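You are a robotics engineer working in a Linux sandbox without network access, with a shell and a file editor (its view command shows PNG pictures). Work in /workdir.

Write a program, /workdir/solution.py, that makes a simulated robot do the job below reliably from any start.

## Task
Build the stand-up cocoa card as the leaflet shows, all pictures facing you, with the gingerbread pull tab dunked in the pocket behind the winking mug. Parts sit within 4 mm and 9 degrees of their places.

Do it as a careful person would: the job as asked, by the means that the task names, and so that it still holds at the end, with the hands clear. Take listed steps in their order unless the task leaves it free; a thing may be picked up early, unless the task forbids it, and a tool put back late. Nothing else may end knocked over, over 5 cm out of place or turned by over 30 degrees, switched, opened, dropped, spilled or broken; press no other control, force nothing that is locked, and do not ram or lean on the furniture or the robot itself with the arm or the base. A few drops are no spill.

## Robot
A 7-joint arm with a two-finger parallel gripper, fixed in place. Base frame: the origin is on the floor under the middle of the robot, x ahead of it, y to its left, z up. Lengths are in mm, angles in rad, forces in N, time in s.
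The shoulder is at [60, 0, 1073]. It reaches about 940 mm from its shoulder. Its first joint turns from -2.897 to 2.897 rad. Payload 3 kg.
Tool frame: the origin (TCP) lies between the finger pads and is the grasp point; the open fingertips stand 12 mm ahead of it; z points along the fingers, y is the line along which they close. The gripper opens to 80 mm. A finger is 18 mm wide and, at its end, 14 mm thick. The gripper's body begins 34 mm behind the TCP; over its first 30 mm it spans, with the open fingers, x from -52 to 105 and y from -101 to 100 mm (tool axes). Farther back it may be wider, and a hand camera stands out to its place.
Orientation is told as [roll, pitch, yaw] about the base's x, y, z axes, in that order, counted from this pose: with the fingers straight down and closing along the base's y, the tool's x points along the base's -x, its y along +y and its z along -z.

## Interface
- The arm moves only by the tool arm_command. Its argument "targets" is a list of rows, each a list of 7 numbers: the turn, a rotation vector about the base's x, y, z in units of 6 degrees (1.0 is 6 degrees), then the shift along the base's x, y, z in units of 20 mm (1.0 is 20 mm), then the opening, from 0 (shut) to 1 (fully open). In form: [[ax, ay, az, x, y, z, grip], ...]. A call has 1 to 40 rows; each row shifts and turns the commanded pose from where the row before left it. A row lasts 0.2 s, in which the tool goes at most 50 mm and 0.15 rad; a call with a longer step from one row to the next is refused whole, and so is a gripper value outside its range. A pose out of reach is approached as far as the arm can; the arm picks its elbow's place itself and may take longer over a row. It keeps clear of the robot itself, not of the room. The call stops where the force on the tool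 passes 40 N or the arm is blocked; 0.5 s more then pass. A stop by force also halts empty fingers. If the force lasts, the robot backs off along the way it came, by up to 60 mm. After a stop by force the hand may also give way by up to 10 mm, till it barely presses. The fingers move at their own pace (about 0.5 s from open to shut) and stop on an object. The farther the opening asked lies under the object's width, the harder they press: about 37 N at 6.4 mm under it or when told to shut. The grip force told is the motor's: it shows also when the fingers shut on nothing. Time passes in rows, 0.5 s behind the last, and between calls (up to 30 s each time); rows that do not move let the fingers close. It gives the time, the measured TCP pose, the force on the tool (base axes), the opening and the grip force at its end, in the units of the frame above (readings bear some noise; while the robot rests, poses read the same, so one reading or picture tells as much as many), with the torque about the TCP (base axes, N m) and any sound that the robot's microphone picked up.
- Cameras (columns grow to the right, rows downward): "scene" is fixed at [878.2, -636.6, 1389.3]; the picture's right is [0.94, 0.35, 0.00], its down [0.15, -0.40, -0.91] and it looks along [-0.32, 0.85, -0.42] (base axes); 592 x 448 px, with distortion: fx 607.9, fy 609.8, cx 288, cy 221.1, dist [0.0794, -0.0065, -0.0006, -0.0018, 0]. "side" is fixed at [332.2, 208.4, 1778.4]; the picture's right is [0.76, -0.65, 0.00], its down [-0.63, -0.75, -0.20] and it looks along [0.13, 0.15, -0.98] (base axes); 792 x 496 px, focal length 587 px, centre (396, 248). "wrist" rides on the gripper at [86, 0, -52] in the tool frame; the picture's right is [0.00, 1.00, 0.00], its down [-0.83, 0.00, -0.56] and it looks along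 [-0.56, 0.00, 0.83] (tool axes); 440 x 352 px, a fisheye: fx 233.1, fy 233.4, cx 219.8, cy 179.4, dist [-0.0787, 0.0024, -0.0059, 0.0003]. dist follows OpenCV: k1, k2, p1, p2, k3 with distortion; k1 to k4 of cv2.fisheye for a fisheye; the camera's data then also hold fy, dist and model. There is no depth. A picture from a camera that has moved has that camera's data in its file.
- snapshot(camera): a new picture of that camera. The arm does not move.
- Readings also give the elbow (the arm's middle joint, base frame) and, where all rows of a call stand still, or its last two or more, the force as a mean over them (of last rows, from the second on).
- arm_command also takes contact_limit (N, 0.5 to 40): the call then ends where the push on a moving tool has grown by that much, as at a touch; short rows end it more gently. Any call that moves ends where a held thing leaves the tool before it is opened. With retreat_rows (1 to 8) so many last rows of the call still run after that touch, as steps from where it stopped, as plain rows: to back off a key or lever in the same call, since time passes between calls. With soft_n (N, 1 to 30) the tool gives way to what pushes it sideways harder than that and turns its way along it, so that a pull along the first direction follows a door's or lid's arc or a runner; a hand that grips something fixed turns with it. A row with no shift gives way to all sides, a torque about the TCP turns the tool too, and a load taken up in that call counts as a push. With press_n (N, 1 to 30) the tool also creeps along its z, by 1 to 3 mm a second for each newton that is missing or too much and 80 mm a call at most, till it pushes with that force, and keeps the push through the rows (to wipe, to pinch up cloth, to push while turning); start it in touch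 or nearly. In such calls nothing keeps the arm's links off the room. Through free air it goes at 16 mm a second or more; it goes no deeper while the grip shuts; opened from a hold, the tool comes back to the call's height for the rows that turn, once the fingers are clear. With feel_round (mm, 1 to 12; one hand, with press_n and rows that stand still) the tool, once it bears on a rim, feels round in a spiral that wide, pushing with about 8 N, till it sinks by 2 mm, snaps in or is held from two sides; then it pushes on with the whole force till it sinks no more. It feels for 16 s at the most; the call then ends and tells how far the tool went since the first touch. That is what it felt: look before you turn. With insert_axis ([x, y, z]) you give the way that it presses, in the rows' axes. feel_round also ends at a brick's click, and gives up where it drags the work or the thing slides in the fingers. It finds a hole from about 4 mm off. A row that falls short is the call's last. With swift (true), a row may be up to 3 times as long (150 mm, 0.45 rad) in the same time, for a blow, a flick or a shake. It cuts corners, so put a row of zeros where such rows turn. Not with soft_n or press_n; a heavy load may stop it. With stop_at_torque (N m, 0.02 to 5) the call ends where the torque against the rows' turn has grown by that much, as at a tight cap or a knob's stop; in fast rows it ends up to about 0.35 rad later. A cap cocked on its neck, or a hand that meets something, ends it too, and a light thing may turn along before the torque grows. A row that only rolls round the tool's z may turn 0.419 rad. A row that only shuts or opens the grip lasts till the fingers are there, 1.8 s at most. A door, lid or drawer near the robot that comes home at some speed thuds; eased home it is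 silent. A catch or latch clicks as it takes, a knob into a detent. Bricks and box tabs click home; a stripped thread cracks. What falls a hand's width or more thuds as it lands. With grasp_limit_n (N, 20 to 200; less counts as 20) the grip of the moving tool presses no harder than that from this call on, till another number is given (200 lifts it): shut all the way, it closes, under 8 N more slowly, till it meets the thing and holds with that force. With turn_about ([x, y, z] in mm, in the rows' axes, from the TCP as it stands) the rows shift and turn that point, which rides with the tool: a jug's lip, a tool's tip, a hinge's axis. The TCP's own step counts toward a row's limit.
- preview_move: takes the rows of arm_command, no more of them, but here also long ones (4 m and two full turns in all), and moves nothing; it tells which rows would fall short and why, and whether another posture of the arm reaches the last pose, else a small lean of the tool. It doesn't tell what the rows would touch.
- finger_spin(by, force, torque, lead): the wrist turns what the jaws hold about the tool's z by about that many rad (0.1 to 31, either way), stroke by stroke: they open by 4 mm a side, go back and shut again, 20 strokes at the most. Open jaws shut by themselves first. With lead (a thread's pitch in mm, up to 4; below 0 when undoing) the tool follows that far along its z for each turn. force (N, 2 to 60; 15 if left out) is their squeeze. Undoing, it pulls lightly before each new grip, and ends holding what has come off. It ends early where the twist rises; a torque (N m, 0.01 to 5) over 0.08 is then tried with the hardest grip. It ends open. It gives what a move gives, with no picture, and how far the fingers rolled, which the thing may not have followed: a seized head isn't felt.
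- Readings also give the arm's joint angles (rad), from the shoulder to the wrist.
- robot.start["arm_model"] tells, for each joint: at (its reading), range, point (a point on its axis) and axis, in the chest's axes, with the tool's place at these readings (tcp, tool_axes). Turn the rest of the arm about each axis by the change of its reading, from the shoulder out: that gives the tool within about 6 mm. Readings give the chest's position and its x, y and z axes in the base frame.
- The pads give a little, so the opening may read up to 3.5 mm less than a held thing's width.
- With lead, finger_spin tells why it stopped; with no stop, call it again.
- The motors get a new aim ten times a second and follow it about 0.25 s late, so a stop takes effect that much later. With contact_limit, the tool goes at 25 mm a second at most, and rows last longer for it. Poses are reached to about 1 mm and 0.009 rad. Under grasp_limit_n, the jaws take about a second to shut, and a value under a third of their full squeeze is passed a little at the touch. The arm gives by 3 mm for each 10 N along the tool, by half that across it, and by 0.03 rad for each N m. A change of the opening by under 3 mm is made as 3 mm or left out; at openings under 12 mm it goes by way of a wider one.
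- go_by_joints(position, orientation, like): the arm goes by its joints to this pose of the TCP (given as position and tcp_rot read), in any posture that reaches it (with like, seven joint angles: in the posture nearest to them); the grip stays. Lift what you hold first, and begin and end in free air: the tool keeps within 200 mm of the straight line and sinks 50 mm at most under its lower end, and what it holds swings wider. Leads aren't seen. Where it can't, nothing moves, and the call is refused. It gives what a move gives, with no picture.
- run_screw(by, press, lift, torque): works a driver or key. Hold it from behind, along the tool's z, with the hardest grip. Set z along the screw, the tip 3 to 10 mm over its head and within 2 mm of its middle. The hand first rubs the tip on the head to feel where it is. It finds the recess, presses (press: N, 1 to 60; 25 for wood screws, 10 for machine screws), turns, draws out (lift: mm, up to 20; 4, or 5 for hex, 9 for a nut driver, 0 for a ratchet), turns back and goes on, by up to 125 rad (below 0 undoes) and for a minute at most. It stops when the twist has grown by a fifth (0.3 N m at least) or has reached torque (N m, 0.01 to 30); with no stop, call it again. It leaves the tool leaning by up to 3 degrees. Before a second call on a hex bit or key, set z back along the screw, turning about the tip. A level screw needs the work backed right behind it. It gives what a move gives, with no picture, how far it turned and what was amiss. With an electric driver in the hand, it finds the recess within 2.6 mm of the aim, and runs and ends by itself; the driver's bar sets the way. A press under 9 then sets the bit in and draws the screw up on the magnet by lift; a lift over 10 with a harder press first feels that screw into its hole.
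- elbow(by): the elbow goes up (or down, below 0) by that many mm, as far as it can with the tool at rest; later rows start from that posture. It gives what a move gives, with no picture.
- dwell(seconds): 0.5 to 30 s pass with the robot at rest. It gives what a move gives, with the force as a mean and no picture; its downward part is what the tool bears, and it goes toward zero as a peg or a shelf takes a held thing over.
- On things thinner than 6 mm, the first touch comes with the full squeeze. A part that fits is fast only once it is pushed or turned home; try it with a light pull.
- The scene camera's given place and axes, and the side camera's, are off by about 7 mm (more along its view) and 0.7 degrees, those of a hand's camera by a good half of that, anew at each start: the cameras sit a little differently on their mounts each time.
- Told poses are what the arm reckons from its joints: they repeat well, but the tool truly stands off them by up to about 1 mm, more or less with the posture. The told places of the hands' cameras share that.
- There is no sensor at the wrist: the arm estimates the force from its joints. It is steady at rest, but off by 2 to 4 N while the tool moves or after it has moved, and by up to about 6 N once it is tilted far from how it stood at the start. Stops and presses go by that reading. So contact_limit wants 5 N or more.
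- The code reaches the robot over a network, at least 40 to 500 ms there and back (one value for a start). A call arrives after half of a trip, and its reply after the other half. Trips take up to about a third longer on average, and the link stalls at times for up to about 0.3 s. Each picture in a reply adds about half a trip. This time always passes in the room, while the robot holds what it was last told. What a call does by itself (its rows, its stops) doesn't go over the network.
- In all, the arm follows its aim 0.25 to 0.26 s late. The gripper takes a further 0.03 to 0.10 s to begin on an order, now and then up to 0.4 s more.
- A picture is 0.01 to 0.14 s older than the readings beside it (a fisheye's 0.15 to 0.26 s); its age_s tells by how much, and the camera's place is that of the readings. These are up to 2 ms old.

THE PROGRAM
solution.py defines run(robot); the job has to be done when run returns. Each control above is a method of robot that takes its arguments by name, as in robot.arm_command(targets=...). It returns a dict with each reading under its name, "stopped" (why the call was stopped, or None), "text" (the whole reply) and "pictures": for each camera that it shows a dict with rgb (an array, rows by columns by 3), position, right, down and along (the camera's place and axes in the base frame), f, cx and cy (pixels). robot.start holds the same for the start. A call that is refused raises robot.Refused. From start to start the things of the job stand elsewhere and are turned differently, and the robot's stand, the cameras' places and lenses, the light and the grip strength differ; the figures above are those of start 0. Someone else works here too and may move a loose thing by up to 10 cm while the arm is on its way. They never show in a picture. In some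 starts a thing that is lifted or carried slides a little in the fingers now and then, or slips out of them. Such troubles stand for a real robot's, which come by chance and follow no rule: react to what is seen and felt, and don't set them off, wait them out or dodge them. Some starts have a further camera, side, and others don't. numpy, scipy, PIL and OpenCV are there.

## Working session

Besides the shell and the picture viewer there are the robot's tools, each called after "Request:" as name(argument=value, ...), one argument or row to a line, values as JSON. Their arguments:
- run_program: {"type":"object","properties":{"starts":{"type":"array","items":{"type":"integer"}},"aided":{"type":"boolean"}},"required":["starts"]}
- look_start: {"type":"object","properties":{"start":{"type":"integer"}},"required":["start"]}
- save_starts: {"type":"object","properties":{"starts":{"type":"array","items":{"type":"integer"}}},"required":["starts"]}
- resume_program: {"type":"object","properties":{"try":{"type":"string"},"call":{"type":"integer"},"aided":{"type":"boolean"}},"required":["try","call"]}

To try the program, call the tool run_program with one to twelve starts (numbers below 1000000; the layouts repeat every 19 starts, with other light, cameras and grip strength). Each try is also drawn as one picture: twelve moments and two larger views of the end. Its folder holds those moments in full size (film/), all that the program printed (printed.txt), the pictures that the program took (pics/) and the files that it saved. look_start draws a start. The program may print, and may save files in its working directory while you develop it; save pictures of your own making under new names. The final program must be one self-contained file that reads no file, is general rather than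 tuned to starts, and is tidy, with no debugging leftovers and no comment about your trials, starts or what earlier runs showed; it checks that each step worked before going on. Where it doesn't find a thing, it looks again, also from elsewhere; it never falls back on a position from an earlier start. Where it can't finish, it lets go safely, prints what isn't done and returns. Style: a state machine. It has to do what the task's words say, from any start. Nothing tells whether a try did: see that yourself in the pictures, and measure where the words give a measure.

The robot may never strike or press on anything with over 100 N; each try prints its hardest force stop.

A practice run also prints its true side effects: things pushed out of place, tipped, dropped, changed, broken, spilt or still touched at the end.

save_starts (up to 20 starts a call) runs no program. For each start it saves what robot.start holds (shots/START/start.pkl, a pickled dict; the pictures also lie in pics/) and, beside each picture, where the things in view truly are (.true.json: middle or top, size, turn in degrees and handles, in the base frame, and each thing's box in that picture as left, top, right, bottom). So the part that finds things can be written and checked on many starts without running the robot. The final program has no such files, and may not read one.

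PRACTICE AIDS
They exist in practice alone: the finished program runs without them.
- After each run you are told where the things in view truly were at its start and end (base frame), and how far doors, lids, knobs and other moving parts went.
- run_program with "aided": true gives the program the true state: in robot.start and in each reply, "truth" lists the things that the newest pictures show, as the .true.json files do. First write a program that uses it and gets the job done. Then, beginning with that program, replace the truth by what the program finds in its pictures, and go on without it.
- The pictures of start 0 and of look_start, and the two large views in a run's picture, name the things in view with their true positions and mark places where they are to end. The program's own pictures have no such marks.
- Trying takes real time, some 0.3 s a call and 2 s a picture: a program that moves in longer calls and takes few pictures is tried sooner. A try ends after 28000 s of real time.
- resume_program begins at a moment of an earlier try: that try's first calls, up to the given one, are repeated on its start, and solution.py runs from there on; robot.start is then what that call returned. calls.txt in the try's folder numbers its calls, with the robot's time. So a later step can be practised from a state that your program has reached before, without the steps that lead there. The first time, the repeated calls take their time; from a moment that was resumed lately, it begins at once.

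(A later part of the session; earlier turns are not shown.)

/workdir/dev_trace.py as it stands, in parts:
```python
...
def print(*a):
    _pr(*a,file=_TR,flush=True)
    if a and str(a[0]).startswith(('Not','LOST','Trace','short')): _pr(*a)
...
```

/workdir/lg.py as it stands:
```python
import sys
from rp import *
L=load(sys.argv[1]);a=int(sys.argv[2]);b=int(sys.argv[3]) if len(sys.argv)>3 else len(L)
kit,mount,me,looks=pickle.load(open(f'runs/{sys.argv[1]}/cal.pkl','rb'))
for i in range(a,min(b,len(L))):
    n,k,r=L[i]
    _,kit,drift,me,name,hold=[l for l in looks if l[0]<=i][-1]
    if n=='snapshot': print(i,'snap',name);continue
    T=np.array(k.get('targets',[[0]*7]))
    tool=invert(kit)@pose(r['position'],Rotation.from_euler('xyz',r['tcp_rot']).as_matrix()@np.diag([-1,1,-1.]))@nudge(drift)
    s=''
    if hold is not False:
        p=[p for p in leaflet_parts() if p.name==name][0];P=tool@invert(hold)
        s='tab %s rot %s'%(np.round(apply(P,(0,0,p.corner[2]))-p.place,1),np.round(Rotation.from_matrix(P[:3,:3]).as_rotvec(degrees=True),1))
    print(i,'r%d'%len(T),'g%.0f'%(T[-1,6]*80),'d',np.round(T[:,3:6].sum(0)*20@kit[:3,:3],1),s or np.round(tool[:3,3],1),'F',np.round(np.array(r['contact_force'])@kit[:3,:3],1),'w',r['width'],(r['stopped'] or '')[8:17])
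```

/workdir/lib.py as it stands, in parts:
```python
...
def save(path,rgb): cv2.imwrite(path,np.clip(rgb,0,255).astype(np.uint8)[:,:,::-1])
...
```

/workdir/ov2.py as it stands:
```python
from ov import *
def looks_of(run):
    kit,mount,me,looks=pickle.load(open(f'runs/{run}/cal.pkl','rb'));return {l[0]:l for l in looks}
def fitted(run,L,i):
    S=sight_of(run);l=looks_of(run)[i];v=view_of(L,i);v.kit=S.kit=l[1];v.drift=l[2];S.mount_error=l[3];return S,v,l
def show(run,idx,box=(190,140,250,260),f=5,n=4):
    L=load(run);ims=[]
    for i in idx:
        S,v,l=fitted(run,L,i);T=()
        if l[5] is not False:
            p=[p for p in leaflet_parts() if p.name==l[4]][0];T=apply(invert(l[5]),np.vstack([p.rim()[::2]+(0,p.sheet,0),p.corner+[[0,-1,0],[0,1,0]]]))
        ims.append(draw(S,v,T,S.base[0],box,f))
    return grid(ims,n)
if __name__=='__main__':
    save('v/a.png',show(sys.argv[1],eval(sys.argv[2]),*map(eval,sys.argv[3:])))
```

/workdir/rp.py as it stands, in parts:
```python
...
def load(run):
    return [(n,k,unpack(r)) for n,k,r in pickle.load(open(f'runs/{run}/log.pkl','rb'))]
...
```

Request:
run_program(
  starts=[0,1,2,4,5,6,7,8],
  aided=true,
)

```text
start 0: the program ran to its end; ended at 391 s after 231 calls; force stops 0; side effects: none; picture: runs/015_start0/film.png
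truly, at the start (base frame, mm): gingerbread man cutout middle [622.0, 170.0, 764.0], turned -45.0 degrees; tree biscuit cutout middle [595.0, 289.0, 767.0], turned -45.0 degrees; gingerbread girl cutout middle [548.0, 244.0, 766.0], turned -45.0 degrees; candy cane cutout middle [702.0, 182.0, 773.0], turned -45.0 degrees; snowflake cup cutout middle [275.0, 517.0, 770.0], turned -45.0 degrees; marshmallow cup cutout middle [183.0, 609.0, 770.0], turned -45.0 degrees; candy cane cutout middle [583.0, 209.0, 773.0], turned -45.0 degrees; cream topped mug cutout middle [340.0, 565.0, 777.0], turned -45.0 degrees; dotted mug cutout middle [234.0, 671.0, 773.0], turned -45.0 degrees; winking mug cutout middle [292.0, 619.0, 773.0], turned -45.0 degrees; speech bubble cutout middle [668.0, 216.0, 784.0], turned -45.0 degrees; gingerbread pull tab middle [629.0, 252.0, 784.0], turned -45.0 degrees; snowflake backdrop middle [362.0, 687.0, 795.0], turned -45.0 degrees; folded greeting banner middle [704.0, 308.0, 773.0], turned -45.0 degrees
truly, at the end (base frame, mm): gingerbread man cutout middle [446.0, 506.0, 765.0], turned -45.0 degrees; tree biscuit cutout middle [494.0, 458.0, 768.0], turned -45.0 degrees; gingerbread girl cutout middle [544.0, 408.0, 767.0], turned -45.0 degrees; candy cane cutout middle [445.0, 545.0, 788.0], turned -45.0 degrees; snowflake cup cutout middle [482.0, 509.0, 785.0], turned -45.0 degrees; marshmallow cup cutout middle [530.0, 461.0, 785.0], turned -45.0 degrees; candy cane cutout middle [583.0, 209.0, 773.0], turned -45.0 degrees; cream topped mug cutout middle [341.0, 565.0, 777.0], turned -45.0 degrees; dotted mug cutout middle [234.0, 671.0, 773.0], turned -45.0 degrees; winking mug cutout middle [292.0, 619.0, 773.0], turned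 -45.0 degrees; speech bubble cutout middle [668.0, 216.0, 784.0], turned -45.0 degrees; gingerbread pull tab middle [628.0, 251.0, 784.0], turned -45.0 degrees; snowflake backdrop middle [361.0, 686.0, 795.0], turned -45.0 degrees; folded greeting banner middle [704.0, 308.0, 773.0], turned -45.0 degrees; green project board middle [495.0, 453.0, 755.0], turned -45.0 degrees; stepped card base middle [523.0, 482.0, 762.0], turned -45.0 degrees
Not done: the left candy cane doesn't go in

start 1: the program ran to its end; ended at 191 s after 107 calls; force stops 0; side effects: none; picture: runs/015_start1/film.png
truly, at the start (base frame, mm): gingerbread man cutout middle [764.0, 99.0, 764.0], turned -45.0 degrees; tree biscuit cutout middle [736.0, 218.0, 767.0], turned -45.0 degrees; gingerbread girl cutout middle [689.0, 173.0, 766.0], turned -45.0 degrees; candy cane cutout middle [843.0, 111.0, 773.0], turned -45.0 degrees; snowflake cup cutout middle [417.0, 446.0, 770.0], turned -45.0 degrees; marshmallow cup cutout middle [325.0, 538.0, 770.0], turned -45.0 degrees; candy cane cutout middle [724.0, 138.0, 773.0], turned -45.0 degrees; cream topped mug cutout middle [482.0, 494.0, 777.0], turned -45.0 degrees; dotted mug cutout middle [376.0, 600.0, 773.0], turned -45.0 degrees; winking mug cutout middle [433.0, 549.0, 773.0], turned -45.0 degrees; speech bubble cutout middle [810.0, 145.0, 784.0], turned -45.0 degrees; gingerbread pull tab middle [771.0, 181.0, 784.0], turned -45.0 degrees; snowflake backdrop middle [503.0, 617.0, 795.0], turned -45.0 degrees; folded greeting banner middle [845.0, 237.0, 773.0], turned -45.0 degrees; green project board middle [636.0, 382.0, 755.0], turned -45.0 degrees
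truly, at the end (base frame, mm): gingerbread man cutout middle [589.0, 434.0, 765.0], turned -45.0 degrees; tree biscuit cutout middle [611.0, 361.0, 742.0], turned -45.0 degrees; gingerbread girl cutout middle [689.0, 173.0, 766.0], turned -45.0 degrees; candy cane cutout middle [843.0, 111.0, 773.0], turned -45.0 degrees; snowflake cup cutout middle [417.0, 446.0, 770.0], turned -45.0 degrees; marshmallow cup cutout middle [325.0, 538.0, 770.0], turned -45.0 degrees; candy cane cutout middle [724.0, 138.0, 773.0], turned -45.0 degrees; cream topped mug cutout middle [482.0, 494.0, 777.0], turned -45.0 degrees; dotted mug cutout middle [376.0, 600.0, 773.0], turned -45.0 degrees; winking mug cutout middle [433.0, 549.0, 773.0], turned -45.0 degrees; speech bubble cutout middle [810.0, 145.0, 784.0], turned -45.0 degrees; gingerbread pull tab middle [770.0, 180.0, 784.0], turned -45.0 degrees; snowflake backdrop middle [503.0, 616.0, 795.0], turned -45.0 degrees; folded greeting banner middle [845.0, 237.0, 773.0], turned -45.0 degrees; green project board middle [636.0, 382.0, 755.0], turned -45.0 degrees; stepped card base middle [666.0, 410.0, 762.0], turned -45.0 degrees
Not done: the tree biscuit doesn't go in

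start 2: the program ran to its end; ended at 615 s after 420 calls; force stops 6, the hardest at 50 N; side effects: sc sky is still touched; picture: runs/015_start2/film.png
truly, at the start (base frame, mm): gingerbread man cutout middle [728.0, 134.0, 764.0], turned -45.0 degrees; tree biscuit cutout middle [701.0, 254.0, 767.0], turned -45.0 degrees; gingerbread girl cutout middle [654.0, 209.0, 766.0], turned -45.0 degrees; candy cane cutout middle [808.0, 147.0, 773.0], turned -45.0 degrees; snowflake cup cutout middle [382.0, 481.0, 770.0], turned -45.0 degrees; marshmallow cup cutout middle [289.0, 573.0, 770.0], turned -45.0 degrees; candy cane cutout middle [689.0, 174.0, 773.0], turned -45.0 degrees; cream topped mug cutout middle [447.0, 529.0, 777.0], turned -45.0 degrees; dotted mug cutout middle [340.0, 636.0, 773.0], turned -45.0 degrees; winking mug cutout middle [398.0, 584.0, 773.0], turned -45.0 degrees; speech bubble cutout middle [774.0, 180.0, 784.0], turned -45.0 degrees; gingerbread pull tab middle [735.0, 216.0, 784.0], turned -45.0 degrees; snowflake backdrop middle [468.0, 652.0, 795.0], turned -45.0 degrees; folded greeting banner middle [810.0, 272.0, 773.0], turned -45.0 degrees
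truly, at the end (base frame, mm): gingerbread man cutout middle [551.0, 468.0, 765.0], turned -45.0 degrees; tree biscuit cutout middle [599.0, 419.0, 768.0], turned -45.0 degrees; gingerbread girl cutout middle [649.0, 369.0, 767.0], turned -45.0 degrees; candy cane cutout middle [549.0, 507.0, 788.0], turned -45.0 degrees; snowflake cup cutout middle [586.0, 470.0, 785.0], turned -45.0 degrees; marshmallow cup cutout middle [634.0, 422.0, 785.0], turned -45.0 degrees; candy cane cutout middle [688.0, 368.0, 788.0], turned -45.0 degrees; cream topped mug cutout middle [581.0, 514.0, 806.0], turned -45.0 degrees; dotted mug cutout middle [628.0, 466.0, 802.0], turned -45.0 degrees; winking mug cutout middle [679.0, 421.0, 802.0], turned -45.0 degrees; speech bubble cutout middle [706.0, 384.0, 813.0], turned -45.0 degrees; gingerbread pull tab middle [685.0, 421.0, 829.0], turned -45.0 degrees; snowflake backdrop middle [490.0, 307.0, 920.0], turned -45.0 degrees; folded greeting banner middle [809.0, 271.0, 773.0], turned -45.0 degrees; green project board middle [600.0, 416.0, 755.0], turned -45.0 degrees; stepped card base middle [628.0, 444.0, 762.0], turned -45.0 degrees
Not seen: backdrop
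Not held: backdrop 0.0
Not seen: backdrop
Not held: backdrop 0.0
Not seen: backdrop
Not held: backdrop 0.0
short [-261.05   36.35  136.5 ] [-259.35   32.96  118.49] None
Not seen: backdrop
Not held: backdrop 0.0
Not done: taking the backdrop didn't work in 4 tries

start 4: the program ran to its end; ended at 293 s after 220 calls; force stops 0; side effects: none; picture: runs/015_start4/film.png
truly, at the start (base frame, mm): gingerbread man cutout middle [764.0, 28.0, 764.0], turned -45.0 degrees; tree biscuit cutout middle [736.0, 148.0, 767.0], turned -45.0 degrees; gingerbread girl cutout middle [689.0, 103.0, 766.0], turned -45.0 degrees; candy cane cutout middle [843.0, 41.0, 773.0], turned -45.0 degrees; snowflake cup cutout middle [417.0, 375.0, 770.0], turned -45.0 degrees; marshmallow cup cutout middle [325.0, 467.0, 770.0], turned -45.0 degrees; candy cane cutout middle [724.0, 68.0, 773.0], turned -45.0 degrees; cream topped mug cutout middle [482.0, 423.0, 777.0], turned -45.0 degrees; dotted mug cutout middle [376.0, 530.0, 773.0], turned -45.0 degrees; winking mug cutout middle [433.0, 478.0, 773.0], turned -45.0 degrees; speech bubble cutout middle [810.0, 74.0, 784.0], turned -45.0 degrees; gingerbread pull tab middle [771.0, 110.0, 784.0], turned -45.0 degrees; snowflake backdrop middle [503.0, 546.0, 795.0], turned -45.0 degrees; folded greeting banner middle [845.0, 166.0, 773.0], turned -45.0 degrees; green project board middle [636.0, 311.0, 755.0], turned -45.0 degrees; stepped card base middle [665.0, 339.0, 762.0], turned -45.0 degrees
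truly, at the end (base frame, mm): gingerbread man cutout middle [587.0, 365.0, 765.0], turned -45.0 degrees; tree biscuit cutout middle [636.0, 316.0, 768.0], turned -45.0 degrees; gingerbread girl cutout middle [686.0, 266.0, 767.0], turned -45.0 degrees; candy cane cutout middle [548.0, 376.0, 753.0], turned -53.0 degrees; snowflake cup cutout middle [623.0, 367.0, 785.0], turned -45.0 degrees; marshmallow cup cutout middle [671.0, 319.0, 785.0], turned -45.0 degrees; candy cane cutout middle [725.0, 68.0, 773.0], turned -45.0 degrees; cream topped mug cutout middle [482.0, 423.0, 777.0], turned -45.0 degrees; dotted mug cutout middle [376.0, 530.0, 773.0], turned -45.0 degrees; winking mug cutout middle [433.0, 478.0, 773.0], turned -45.0 degrees; speech bubble cutout middle [810.0, 74.0, 784.0], turned -45.0 degrees; gingerbread pull tab middle [770.0, 109.0, 784.0], turned -45.0 degrees; snowflake backdrop middle [502.0, 545.0, 795.0], turned -45.0 degrees; folded greeting banner middle [845.0, 166.0, 773.0], turned -45.0 degrees; green project board middle [637.0, 311.0, 755.0], turned -45.0 degrees; stepped card base middle [665.0, 341.0, 762.0], turned -45.0 degrees
Not done: the left candy cane doesn't go in

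start 5: the program ran to its end; ended at 729 s after 403 calls; force stops 0; side effects: none; picture: runs/015_start5/film.png
truly, at the start (base frame, mm): gingerbread man cutout middle [622.0, 170.0, 764.0], turned -45.0 degrees; tree biscuit cutout middle [595.0, 289.0, 767.0], turned -45.0 degrees; gingerbread girl cutout middle [548.0, 244.0, 766.0], turned -45.0 degrees; candy cane cutout middle [702.0, 182.0, 773.0], turned -45.0 degrees; snowflake cup cutout middle [275.0, 517.0, 770.0], turned -45.0 degrees; marshmallow cup cutout middle [183.0, 609.0, 770.0], turned -45.0 degrees; candy cane cutout middle [583.0, 209.0, 773.0], turned -45.0 degrees; cream topped mug cutout middle [340.0, 565.0, 777.0], turned -45.0 degrees; dotted mug cutout middle [234.0, 671.0, 773.0], turned -45.0 degrees; winking mug cutout middle [292.0, 619.0, 773.0], turned -45.0 degrees; speech bubble cutout middle [668.0, 216.0, 784.0], turned -45.0 degrees; gingerbread pull tab middle [629.0, 252.0, 784.0], turned -45.0 degrees; snowflake backdrop middle [362.0, 687.0, 795.0], turned -45.0 degrees; folded greeting banner middle [704.0, 308.0, 773.0], turned -45.0 degrees
truly, at the end (base frame, mm): gingerbread man cutout middle [444.0, 503.0, 765.0], turned -45.0 degrees; tree biscuit cutout middle [493.0, 454.0, 768.0], turned -45.0 degrees; gingerbread girl cutout middle [542.0, 404.0, 767.0], turned -45.0 degrees; candy cane cutout middle [443.0, 542.0, 788.0], turned -45.0 degrees; snowflake cup cutout middle [479.0, 505.0, 785.0], turned -45.0 degrees; marshmallow cup cutout middle [527.0, 458.0, 785.0], turned -45.0 degrees; candy cane cutout middle [582.0, 403.0, 788.0], turned -45.0 degrees; cream topped mug cutout middle [474.0, 549.0, 806.0], turned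 -45.0 degrees; dotted mug cutout middle [363.0, 546.0, 755.0], turned 53.0 degrees; winking mug cutout middle [573.0, 456.0, 802.0], turned -45.0 degrees; speech bubble cutout middle [602.0, 421.0, 813.0], turned -45.0 degrees; gingerbread pull tab middle [577.0, 456.0, 829.0], turned -45.0 degrees; snowflake backdrop middle [551.0, 509.0, 824.0], turned -45.0 degrees; folded greeting banner middle [515.0, 546.0, 867.0], turned -45.0 degrees; green project board middle [494.0, 451.0, 755.0], turned -45.0 degrees; stepped card base middle [521.0, 479.0, 762.0], turned -45.0 degrees
LOST dotted mug [-154.8   -26.57  165.59]
LOST [('dotted mug cutout', array([-160.75,  -64.49,   14.  ]), 98.0, 90, array([13., 15.]), array([-161.31,  -65.87,   14.29]))]
Not seen: backdrop

start 6: the program ran to its end; ended at 660 s after 432 calls; force stops 0; side effects: none; picture: runs/015_start6/film.png
truly, at the start (base frame, mm): gingerbread man cutout middle [658.0, 134.0, 764.0], turned -45.0 degrees; tree biscuit cutout middle [630.0, 254.0, 767.0], turned -45.0 degrees; gingerbread girl cutout middle [583.0, 209.0, 766.0], turned -45.0 degrees; candy cane cutout middle [737.0, 147.0, 773.0], turned -45.0 degrees; snowflake cup cutout middle [311.0, 481.0, 770.0], turned -45.0 degrees; marshmallow cup cutout middle [219.0, 573.0, 770.0], turned -45.0 degrees; candy cane cutout middle [618.0, 174.0, 773.0], turned -45.0 degrees; cream topped mug cutout middle [376.0, 529.0, 777.0], turned -45.0 degrees; dotted mug cutout middle [270.0, 636.0, 773.0], turned -45.0 degrees; winking mug cutout middle [327.0, 584.0, 773.0], turned -45.0 degrees; speech bubble cutout middle [704.0, 180.0, 784.0], turned -45.0 degrees; gingerbread pull tab middle [665.0, 216.0,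 784.0], turned -45.0 degrees; snowflake backdrop middle [397.0, 652.0, 795.0], turned -45.0 degrees; folded greeting banner middle [739.0, 272.0, 773.0], turned -45.0 degrees; green project board middle [530.0, 417.0, 755.0], turned -45.0 degrees; stepped card base middle [559.0, 445.0, 762.0], turned -45.0 degrees
truly, at the end (base frame, mm): gingerbread man cutout middle [481.0, 468.0, 765.0], turned -45.0 degrees; tree biscuit cutout middle [530.0, 420.0, 768.0], turned -45.0 degrees; gingerbread girl cutout middle [580.0, 370.0, 767.0], turned -45.0 degrees; candy cane cutout middle [480.0, 508.0, 788.0], turned -45.0 degrees; snowflake cup cutout middle [517.0, 471.0, 785.0], turned -45.0 degrees; marshmallow cup cutout middle [564.0, 424.0, 785.0], turned -45.0 degrees; candy cane cutout middle [619.0, 369.0, 788.0], turned -45.0 degrees; cream topped mug cutout middle [510.0, 515.0, 806.0], turned -45.0 degrees; dotted mug cutout middle [558.0, 467.0, 802.0], turned -45.0 degrees; winking mug cutout middle [610.0, 422.0, 802.0], turned -45.0 degrees; speech bubble cutout middle [639.0, 388.0, 813.0], turned -45.0 degrees; gingerbread pull tab middle [614.0, 422.0, 829.0], turned -45.0 degrees; snowflake backdrop middle [588.0, 475.0, 824.0], turned -45.0 degrees; folded greeting banner middle [551.0, 513.0, 867.0], turned -45.0 degrees; green project board middle [529.0, 416.0, 755.0], turned -45.0 degrees; stepped card base middle [558.0, 445.0, 762.0], turned -45.0 degrees
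Not seen: backdrop

start 7: the program ran to its end; ended at 550 s after 330 calls; force stops 0; side effects: none; picture: runs/015_start7/film.png
truly, at the start (base frame, mm): gingerbread man cutout middle [728.0, 134.0, 764.0], turned -45.0 degrees; tree biscuit cutout middle [701.0, 254.0, 767.0], turned -45.0 degrees; gingerbread girl cutout middle [654.0, 209.0, 766.0], turned -45.0 degrees; candy cane cutout middle [808.0, 147.0, 773.0], turned -45.0 degrees; snowflake cup cutout middle [382.0, 481.0, 770.0], turned -45.0 degrees; marshmallow cup cutout middle [289.0, 573.0, 770.0], turned -45.0 degrees; candy cane cutout middle [689.0, 174.0, 773.0], turned -45.0 degrees; cream topped mug cutout middle [447.0, 529.0, 777.0], turned -45.0 degrees; dotted mug cutout middle [340.0, 636.0, 773.0], turned -45.0 degrees; winking mug cutout middle [398.0, 584.0, 773.0], turned -45.0 degrees; speech bubble cutout middle [774.0, 180.0, 784.0], turned -45.0 degrees; gingerbread pull tab middle [735.0, 216.0, 784.0], turned -45.0 degrees; snowflake backdrop middle [468.0, 652.0, 795.0], turned -45.0 degrees; folded greeting banner middle [810.0, 272.0, 773.0], turned -45.0 degrees; green project board middle [601.0, 417.0, 755.0], turned -45.0 degrees; stepped card base middle [629.0, 445.0, 762.0], turned -45.0 degrees
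truly, at the end (base frame, mm): gingerbread man cutout middle [566.0, 467.0, 765.0], turned -46.0 degrees; tree biscuit cutout middle [587.0, 431.0, 756.0], turned -129.0 degrees; gingerbread girl cutout middle [663.0, 366.0, 767.0], turned -45.0 degrees; candy cane cutout middle [582.0, 521.0, 784.0], turned -32.0 degrees; snowflake cup cutout middle [602.0, 470.0, 785.0], turned -46.0 degrees; marshmallow cup cutout middle [604.0, 412.0, 758.0], turned -78.0 degrees; candy cane cutout middle [672.0, 369.0, 763.0], turned -125.0 degrees; cream topped mug cutout middle [600.0, 514.0, 808.0], turned -46.0 degrees; dotted mug cutout middle [644.0, 465.0, 802.0], turned -46.0 degrees; winking mug cutout middle [617.0, 372.0, 754.0], turned -36.0 degrees; speech bubble cutout middle [811.0, 147.0, 766.0], turned -45.0 degrees; gingerbread pull tab middle [742.0, 213.0, 784.0], turned -46.0 degrees; snowflake backdrop middle [489.0, 657.0, 795.0], turned -46.0 degrees; folded greeting banner middle [821.0, 265.0, 773.0], turned -46.0 degrees; green project board middle [614.0, 415.0, 755.0], turned -46.0 degrees; stepped card base middle [644.0, 442.0, 762.0], turned -46.0 degrees
Not done: the kit has moved

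start 8: the program ran to its end; ended at 699 s after 440 calls; force stops 0; side effects: none; picture: runs/015_start8/film.png
truly, at the start (base frame, mm): gingerbread man cutout middle [658.0, 64.0, 764.0], turned -45.0 degrees; tree biscuit cutout middle [630.0, 183.0, 767.0], turned -45.0 degrees; gingerbread girl cutout middle [583.0, 138.0, 766.0], turned -45.0 degrees; candy cane cutout middle [737.0, 76.0, 773.0], turned -45.0 degrees; snowflake cup cutout middle [311.0, 410.0, 770.0], turned -45.0 degrees; marshmallow cup cutout middle [219.0, 503.0, 770.0], turned -45.0 degrees; candy cane cutout middle [618.0, 103.0, 773.0], turned -45.0 degrees; cream topped mug cutout middle [376.0, 459.0, 777.0], turned -45.0 degrees; dotted mug cutout middle [270.0, 565.0, 773.0], turned -45.0 degrees; winking mug cutout middle [327.0, 513.0, 773.0], turned -45.0 degrees; speech bubble cutout middle [704.0, 110.0, 784.0], turned -45.0 degrees; gingerbread pull tab middle [665.0, 146.0, 784.0], turned -45.0 degrees; snowflake backdrop middle [397.0, 581.0, 795.0], turned -45.0 degrees; folded greeting banner middle [739.0, 202.0, 773.0], turned -45.0 degrees; green project board middle [530.0, 346.0, 755.0], turned -45.0 degrees; stepped card base middle [559.0, 375.0, 762.0], turned -45.0 degrees
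truly, at the end (base frame, mm): gingerbread man cutout middle [476.0, 395.0, 765.0], turned -45.0 degrees; tree biscuit cutout middle [526.0, 346.0, 768.0], turned -44.0 degrees; gingerbread girl cutout middle [576.0, 297.0, 767.0], turned -45.0 degrees; candy cane cutout middle [475.0, 434.0, 788.0], turned -45.0 degrees; snowflake cup cutout middle [512.0, 398.0, 785.0], turned -45.0 degrees; marshmallow cup cutout middle [561.0, 350.0, 785.0], turned -45.0 degrees; candy cane cutout middle [616.0, 296.0, 788.0], turned -45.0 degrees; cream topped mug cutout middle [504.0, 440.0, 806.0], turned -45.0 degrees; dotted mug cutout middle [555.0, 393.0, 802.0], turned -45.0 degrees; winking mug cutout middle [606.0, 350.0, 802.0], turned -45.0 degrees; speech bubble cutout middle [634.0, 315.0, 813.0], turned -45.0 degrees; gingerbread pull tab middle [610.0, 350.0, 829.0], turned -45.0 degrees; snowflake backdrop middle [585.0, 402.0, 824.0], turned -45.0 degrees; folded greeting banner middle [549.0, 437.0, 867.0], turned -45.0 degrees; green project board middle [528.0, 343.0, 755.0], turned -45.0 degrees; stepped card base middle [554.0, 372.0, 762.0], turned -45.0 degrees
Not seen: backdrop
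```

```bash
cd /workdir; echo == 0; grep -v '^END' runs/015_start0/trace.txt | tail -n 32 | cut -c1-130;  echo == 1; grep -v '^END' runs/015_start1/trace.txt | tail -n 34| cut -c1-130; echo == 4;  grep -v '^END' runs/015_start4/trace.txt | tail -n 25| cut -c1-130
```

```text
== 0
  #157 t274 0.8601941747572815 [-329.5 -148.6   77.2] stand true-est [ 1.7 -0.6  0.4] yaw 0 tilt 0
TOOK marshmallow cup [-0.3  0.  37.6] tilt 0 0.0 0.0 lean -0.1 w 1.6 36.9
  #167 t291 [0.8  0.89] [ 20.7 -11.3  84.5] HELD true-est [ 2.4 -0.2  0.5] yaw 0 tilt 0
   sag -0.1156543418765068
   put marshmallow cup [0. 0. 0.] left 0.2 
  #176 t304 [0.83 0.89] [ 20.3 -11.6  95.1] stand true-est [3.  0.1 0.4] yaw 0 tilt 0
  #179 t310 [0.91 0.85] [ 18.  -25.7 114.5] stand true-est [ 0.7 -0.8  0.4] yaw 0 tilt 0
   check marshmallow cup True lean -0.5 du 0.3 dz 0.3 score 0.98
  #182 t316 0.7865168539325843 [337.1 -82.9  84.6] stand true-est [ 2.4 -0.9 -0.1] yaw 0 tilt 0
TOOK left candy cane [-4.8  0.  43.9] tilt 0 0.0 3.0 lean -0.9 w 1.6 37.1
  #192 t334 [0.75 0.89] [-102.   -14.8   90.4] HELD true-est [ 2.2 -0.7  0.3] yaw 0 tilt 3
   sag -0.11741087585687637
   put left candy cane [0.   0.25 0.  ] left 8.7 stopped in row 6:
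  #196 t340 [0.74 0.9 ] [-106.   -15.2   88. ] HELD true-est [ 2.5 -0.   0.7] yaw 0 tilt 3
   sag -1.1075108423829079
   put left candy cane [ 0.   -0.55  0.  ] left 6.6 stopped in row 2:
  #201 t347 [0.74 0.9 ] [-104.9  -15.3   89.1] HELD true-est [ 2.4 -0.3  0.6] yaw 0 tilt 3
   sag -0.6078719571232796
   put left candy cane [0.   1.05 0.  ] left 8.7 
  #206 t354 [0.74 0.88] [-103.   -12.1   84.6] HELD true-est [2.5 0.1 0.1] yaw 0 tilt 2
   sag None
   put left candy cane [1.3  0.25 0.  ] left 8.4 stopped in row 2:
  #212 t362 [0.75 0.89] [-102.7  -14.4   89.2] HELD true-est [1.7 0.1 0.5] yaw 0 tilt 3
   sag -0.6098208874464035
   put left candy cane [-1.3   0.25  0.  ] left 9.2 stopped in row 6:
  #216 t368 [0.75 0.9 ] [-105.6  -14.5   89.7] HELD true-est [ 2.3 -0.6  1. ] yaw 0 tilt 3
   sag -0.3639392703771591
   put left candy cane [ 0.   -3.75  0.  ] left 9.3 stopped in row 6:
  #223 t378 [0.74 0.9 ] [-104.2  -17.1   88.6] HELD true-est [ 2.4 -0.7  0.1] yaw 0 tilt 3
   sag -0.3093581646680832
   put left candy cane [0.   0.25 0.  ] left 7.0 stopped in row 2:
Not done: the left candy cane doesn't go in
== 1
TOOK gingerbread man [ 0.3  0.  32.5] tilt 0 6.0 0.0 lean -0.1 w 1.4 43.1
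  #44 t90 [0.8  0.89] [-72.3 -37.5  64.1] HELD true-est [1.1 0.6 1.4] yaw 0 tilt 0
   sag -0.2805419825017452
   put gingerbread man [0. 0. 0.] left 8.6 
  #48 t96 [0.82 0.93] [-71.4 -39.2  58.5] HELD true-est [1.2 0.7 1. ] yaw 0 tilt 0
   sag -5.123279772698879
   put gingerbread man [ 0.  -0.8  0. ] left 5.0 stopped in row 2:
  #59 t112 [0.79 0.94] [-71.8 -38.3  75.2] stand true-est [ 0.7 -0.7  1. ] yaw 0 tilt 0
  #62 t118 [0.88 0.85] [-73.4 -53.9  94.3] stand true-est [-0.4 -1.4  1. ] yaw 0 tilt 0
   check gingerbread man True lean -1.1 du 0.5 dz -0.3 score 0.88
  #65 t127 0.8541666666666666 [187.8 -84.5  70.9] stand true-est [ 0.6 -1.2  1.5] yaw 0 tilt 0
TOOK tree biscuit [-0.6  0.  31.4] tilt 12 0.0 3.0 lean -0.3 w 1.7 43.4
  #74 t142 [0.84 0.89] [ -4.5 -41.4  62.4] HELD true-est [1.  0.6 1.4] yaw 0 tilt 3
   sag -0.36255309730768204
   put tree biscuit [0.   0.25 0.  ] left 8.4 
  #78 t148 [0.83 0.92] [ -5.6 -41.2  57.6] HELD true-est [0.1 0.6 1.3] yaw 0 tilt 3
   sag -0.11746811866760254
   put tree biscuit [ 0.   -0.55  0.  ] left 8.7 
  #82 t153 [0.84 0.92] [ -4.3 -42.4  57.1] HELD true-est [0.8 1.  1.8] yaw 0 tilt 3
   sag -0.2016146183013916
   put tree biscuit [0.   1.05 0.  ] left 9.4 
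  #86 t159 [0.83 0.9 ] [ -4.4 -40.6  55.6] HELD true-est [0.8 0.3 1.3] yaw 0 tilt 3
   sag 0.14135254174470901
   put tree biscuit [1.3  0.25 0.  ] left 8.4 
  #93 t169 [0.83 0.91] [ -2.9 -40.5  56.4] HELD true-est [0.1 1.1 1.5] yaw 0 tilt 3
   sag -0.11769893020391464
   put tree biscuit [-1.3   0.25  0.  ] left 8.9 stopped in row 6:
  #97 t175 [0.83 0.92] [ -5.1 -41.3  62.4] HELD true-est [1.3 0.3 1.5] yaw 0 tilt 3
   sag 0.13802993297576904
   put tree biscuit [ 0.   -3.75  0.  ] left 9.4 stopped in row 6:
  #101 t181 [0.83 0.9 ] [ -5.3 -44.6  63.6] HELD true-est [0.1 0.4 1.3] yaw 0 tilt 3
   sag -0.7820380255579948
   put tree biscuit [0.   0.25 0.  ] left 8.7 
Not done: the tree biscuit doesn't go in
== 4
   check marshmallow cup True lean -0.4 du 0.3 dz 0.2 score 0.97
  #174 t242 0.7758186397984886 [338.7 -83.3  84.2] stand true-est [-0.  -0.7  0.4] yaw 0 tilt 0
TOOK left candy cane [-1.   0.  42.8] tilt 0 0.0 3.0 lean -0.4 w 2.5 43.0
  #184 t256 [0.73 0.94] [-100.1  -15.4   89. ] HELD true-est [-0.6  0.3  1.2] yaw 0 tilt 3
   sag -2.711049146950245
   put left candy cane [0.   0.25 0.  ] left 11.4 stopped in row 6:
  #188 t260 [0.73 0.91] [-99.5 -13.8  84.6] HELD true-est [-1.3  0.  -1.1] yaw 1 tilt 3
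   sag -0.9951064032502472
   put left candy cane [ 0.   -0.55  0.  ] left 11.1 stopped in row 6:
  #194 t266 [0.74 0.93] [-101.2  -15.9   85.5] HELD true-est [-2.5  0.5 -0. ] yaw -1 tilt 3
   sag -3.097194954752922
   put left candy cane [0.   1.05 0.  ] left 13.5 stopped in row 6:
  #198 t270 [0.71 0.9 ] [-100.2  -12.5   82.1] HELD true-est [-3.2  0.3 -2.8] yaw 0 tilt 3
   sag -0.7258088290691376
   put left candy cane [1.3  0.25 0.  ] left 13.5 stopped in row 5:
  #202 t274 [0.72 0.92] [-99.5 -12.8  82.4] HELD true-est [-3.2 -0.1 -3.1] yaw 0 tilt 3
   sag -1.0339044518768787
   put left candy cane [-1.3   0.25  0.  ] left 13.3 stopped in row 5:
  #208 t280 [0.72 0.89] [-102.6  -14.    82.5] HELD true-est [-4.1  0.2 -3.1] yaw 0 tilt 3
   sag 1.184568129479885
   put left candy cane [ 0.   -3.75  0.  ] left 12.9 stopped in row 6:
  #213 t284 [0.72 0.9 ] [-99.8 -18.9  82.4] HELD true-est [-4.6  0.5 -3. ] yaw 0 tilt 3
   sag None
   put left candy cane [0.   0.25 0.  ] left 13.1 stopped in row 6:
Not done: the left candy cane doesn't go in
```

```bash
cd /workdir && python3 lg.py 015_start1 43 54; python3 lg.py 015_start1 73 86; python3 - <<'E'
from rp import *
L=load('015_start1')
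for i in (46,76,80): print(L[i][1].get('contact_limit'),L[i][2]['text'][:700],'\n')
E
```

```text
43 r3 g0 d [  0.   0. -50.] [-72.2 -38.3  64.1] F [-0.9  0.4  1.5] w 1.4 
44 snap gingerbread man
45 r2 g0 d [ 0.6 -0.5 -4.2] tab [-0.2  0.3  3.9] rot [ 0.1  0.1 -0.3] F [-2.2 -0.9 -0.6] w 1.4 
46 r6 g0 d [  0.   0. -11.] tab [-0.   0.8 -0.9] rot [ 0.1  0.  -0.3] F [-1.1 -3.  12.5] w 1.4 
47 r3 g0 d [ 0.6 -0.4  8.9] tab [ 0.7 -1.   2.6] rot [-0.1  0.1 -0.3] F [-0.4  0.8 -0.1] w 1.4 
48 snap gingerbread man
49 r2 g0 d [-0.3  0.4 -3.7] tab [-0.8 -0.4 -1.2] rot [-0.1  0.1  0.1] F [0.7 0.4 1.1] w 1.4 
50 r2 g0 d [ 0.4 -0.3  0. ] tab [-0.1 -1.1 -1.3] rot [-0.1  0.1  0.1] F [ 0.1 -1.3  0.5] w 1.4 
51 r6 g0 d [  0.   0. -11.] tab [-0.1 -1.  -9.7] rot [-0.1 -0.   0.1] F [-2.1 -1.1  4.4] w 1.4 
52 r2 g0 d [-0.   0.8 -4.5] tab [-0.2 -0.8 -9.7] rot [-0.2  0.1  0.1] F [-0.8 -0.6 -0.5] w 1.4 in row 2:
53 r1 g0 d [0.6 0.3 0.3] tab [ 0.7 -0.7 -9.4] rot [ 0.4 -0.1 -0.3] F [-0.6  0.9 -0.3] w 1.4 
73 r2 g0 d [  0.   0. -10.] [ -3.4 -41.2  62.7] F [ 0.9 -0.1  0.4] w 1.7 
74 snap tree biscuit
75 r2 g0 d [-0.1  1.1 -3.6] tab [-0.1 -0.2  4.2] rot [ 3.   0.1 -0.1] F [-0.  -0.8 -0.1] w 1.7 
76 r6 g0 d [ -0.    0.6 -11. ] tab [-0.1  1.  -1.1] rot [ 3.   0.1 -0.1] F [-1.6 -3.2  9.1] w 1.7 
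77 r3 g0 d [-1.1 -0.8  9.7] tab [-1.1 -0.5  2.8] rot [ 3.   0.1 -0.1] F [-0.8 -0.6  0.3] w 1.7 
78 snap tree biscuit
79 r2 g0 d [1.1 0.  1.2] tab [ 0.  -0.9  4.5] rot [3.  0.1 0.1] F [-1.7  0.7 -0.1] w 1.7 
80 r6 g0 d [  0.    0.6 -11. ] tab [-0.5  0.8 -0.8] rot [2.9 0.  0.1] F [-1.3 -5.7 10.5] w 1.7 
81 r3 g0 d [ 0.5 -2.1  8.8] tab [ 0.2 -2.2  2.2] rot [3.  0.1 0.1] F [-1.6  1.3  0.2] w 1.7 
82 snap tree biscuit
83 r2 g0 d [-0.2  2.8  1.8] tab [0.  0.9 3.6] rot [ 3.   0.1 -0.4] F [0.1 1.3 1.5] w 1.7 
84 r6 g0 d [  0.    0.6 -11. ] tab [-0.2  2.  -0.1] rot [ 3.  -0.1 -0.4] F [-1.8 -3.5 12. ] w 1.7 
85 r3 g0 d [ 0.3 -1.6  8. ] tab [ 0.1 -0.2  0.8] rot [3.  0.  0.1] F [-1.5  0.1  0.9] w 1.7 
14 t: 94.0
position: [587.6, 434.9, 794.6]
tcp_rot: [-0.002, 0.0, 2.351]
contact_force: [-2.9, -1.3, 12.5]
wrist_torque: [-0.23, 0.21, -0.09]
width: 1.4
finger_force: 43.0
joint angles: [0.389, 0.827, 0.344, 1.632, -0.372, 0.747, -1.445]
elbow: [313.1, 134.1, 1230.0]
joints allow a turn about the tool's z of: [4.189, -2.443]
chest position: [-0.1, -0.2, 1073.0]
chest axes: [[1.0, 0.0, 0.0002], [0.0, 1.0, 0.0002], [-0.0002, -0.0002, 1.0]] 

14 t: 145.9
position: [635.1, 385.8, 793.3]
tcp_rot: [-0.052, 0.207, 2.346]
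contact_force: [-3.4, -1.1, 9.1]
wrist_torque: [-0.3, 0.09, -0.12]
width: 1.7
finger_force: 43.2
joint angles: [0.449, 0.805, 0.19, 1.648, -0.543, 0.677, -1.353]
elbow: [309.1, 136.9, 1234.0]
joints allow a turn about the tool's z of: [4.189, -2.443]
chest position: [-0.1, -0.2, 1073.0]
chest axes: [[1.0, 0.0, 0.0002], [0.0, 1.0, 0.0002], [-0.0002, -0.0002, 1.0]] 

14 t: 151.7
position: [635.2, 386.3, 793.6]
tcp_rot: [-0.051, 0.208, 2.346]
contact_force: [-5.0, -3.1, 10.5]
wrist_torque: [-0.13, -0.07, -0.19]
width: 1.7
finger_force: 43.2
joint angles: [0.449, 0.806, 0.19, 1.644, -0.543, 0.681, -1.353]
elbow: [309.0, 137.1, 1233.1]
joints allow a turn about the tool's z of: [4.189, -2.443]
chest position: [-0.2, -0.2, 1073.0]
chest axes: [[1.0, 0.0, 0.0003], [0.0, 1.0, 0.0002], [-0.0003, -0.0002, 1.0]] 
```

```bash
cd /workdir && python3 lg.py 015_start0 191 206; python3 ov2.py 015_start1 44,74,78,97 "(170,130,270,270)" 3 4 && cp v/a.png v/b.png && python3 ov2.py 015_start0 192,196,201,223 "(170,130,270,270)" 3 4
```

```text
191 r3 g0 d [  0.   0. -70.] [-103.2  -14.2   90.5] F [0.6 0.1 1.3] w 1.6 
192 snap left candy cane
193 r2 g0 d [-2.3  0.8 -5.1] tab [0.1 0.1 4.3] rot [ 3.   0.3 -0.4] F [ 1.1 -0.1 -0.8] w 1.6 
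194 r6 g0 d [  0.    0.6 -11. ] tab [ 0.1  1.3 -0.8] rot [ 3.   0.3 -0.4] F [ 1.3 -2.   3.2] w 1.6 in row 6:
195 r3 g0 d [-1.4 -1.6  8. ] tab [-1.4 -0.9  6.9] rot [ 3.5 -0.  -0.3] F [ 0.5 -0.2  0.2] w 1.6 
196 snap left candy cane
197 r2 g0 d [ 1.7  0.4 -2.8] tab [ 0.2 -0.8  3.6] rot [2.9 0.3 0.1] F [ 0.4 -0.2 -1.5] w 1.6 
198 r6 g0 d [ -0.    0.6 -11. ] tab [ 1.2  0.4 -2.5] rot [ 2.9 -0.1  0. ] F [ 3.7 -2.8  9.8] w 1.6 
199 r2 g0 d [ 0.   0.8 -4.5] tab [ 1.4  0.1 -2.9] rot [ 2.8 -0.3 -0. ] F [ 1.1 -1.3  2.1] w 1.6 in row 2:
200 r3 g0 d [-0.7 -0.6 11.2] tab [-1.1 -1.8  7.4] rot [2.8 0.4 0.3] F [ 1.2 -0.6  0.2] w 1.6 
201 snap left candy cane
202 r2 g0 d [ 0.7  2.1 -3.8] tab [0.1 1.2 3.9] rot [ 3.3  0.1 -0.1] F [ 1.7 -0.6  2. ] w 1.6 
203 r2 g0 d [-0.1 -0.2  0. ] tab [-0.   0.6  4.4] rot [2.9 0.1 0.3] F [ 1.3 -0.8  1.4] w 1.6 
204 r6 g0 d [  0.    0.6 -11. ] tab [-0.1  1.4 -0.8] rot [ 2.8 -0.1  0.2] F [ 0.9 -4.5 12.3] w 1.6 
205 r3 g0 d [ 1.2 -0.1  9.7] tab [1.1 1.4 3.5] rot [ 2.8 -0.  -0.2] F [ 0.8 -0.9  0.8] w 1.6 
```

```bash
cd /workdir && python3 - <<'E'
from ov2 import *
ims=[show('015_start1',[44,74],(185,150,255,240),6,2),show('015_start0',[192,201],(185,130,255,220),6,2)]
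save('v/a.png',np.vstack(ims))
E
cat ov.py
```

```text
import sys
from rp import *
def sight_of(run):
    kit,mount,me=pickle.load(open(f'runs/{run}/cal.pkl','rb'))[:3]
    S=Sight(mount);S.kit=kit;S.mount_error=me;return S
def view_of(L,i):
    w=[r['width'] for n,k,r in L[:i] if 'width' in r][-1]
    return View(L[i][2]['pictures']['wrist'],w)
def draw(S,v,pts_tool=(),pts_kit=(),box=(150,130,290,290),f=5):
    im=cv2.resize(np.clip(v.rgb[box[1]:box[3],box[0]:box[2]],0,255).astype(np.uint8),None,fx=f,fy=f,interpolation=cv2.INTER_CUBIC)
    for P,M,c in ((pts_tool,invert(S.eye),(255,0,255)),(pts_kit,invert(S.camera(v)),(0,255,255))):
        if len(P):
            for p in (v.pixels(apply(M,np.array(P)))-box[:2]+0.5)*f-0.5: cv2.circle(im,(int(round(p[0])),int(round(p[1]))),1,c,-1)
    return im
if __name__=='__main__':
    ims=[]
    for run,i,name,hz in (('010_start11',271,'dotted mug',45),('010_start13',260,'dotted mug',43)):
        L=load(run);S=sight_of(run);v=view_of(L,i);S.fit([v],(5,3,2),False)
        p=[p for p in leaflet_parts() if p.name==name][0]
        rim=p.rim();rim=rim[rim[:,0]>5]
        T=apply(invert(hand_pose((1,0,hz))),rim)
        ims.append(draw(S,v,np.vstack([T,pad_lines(v.opening)[0]]),np.vstack([S.lines[0],[(u,16+d,42) for u in range(-22,0,2) for d in (-1.5,1.5)]])))
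    save('v/a.png',np.hstack(ims))
```

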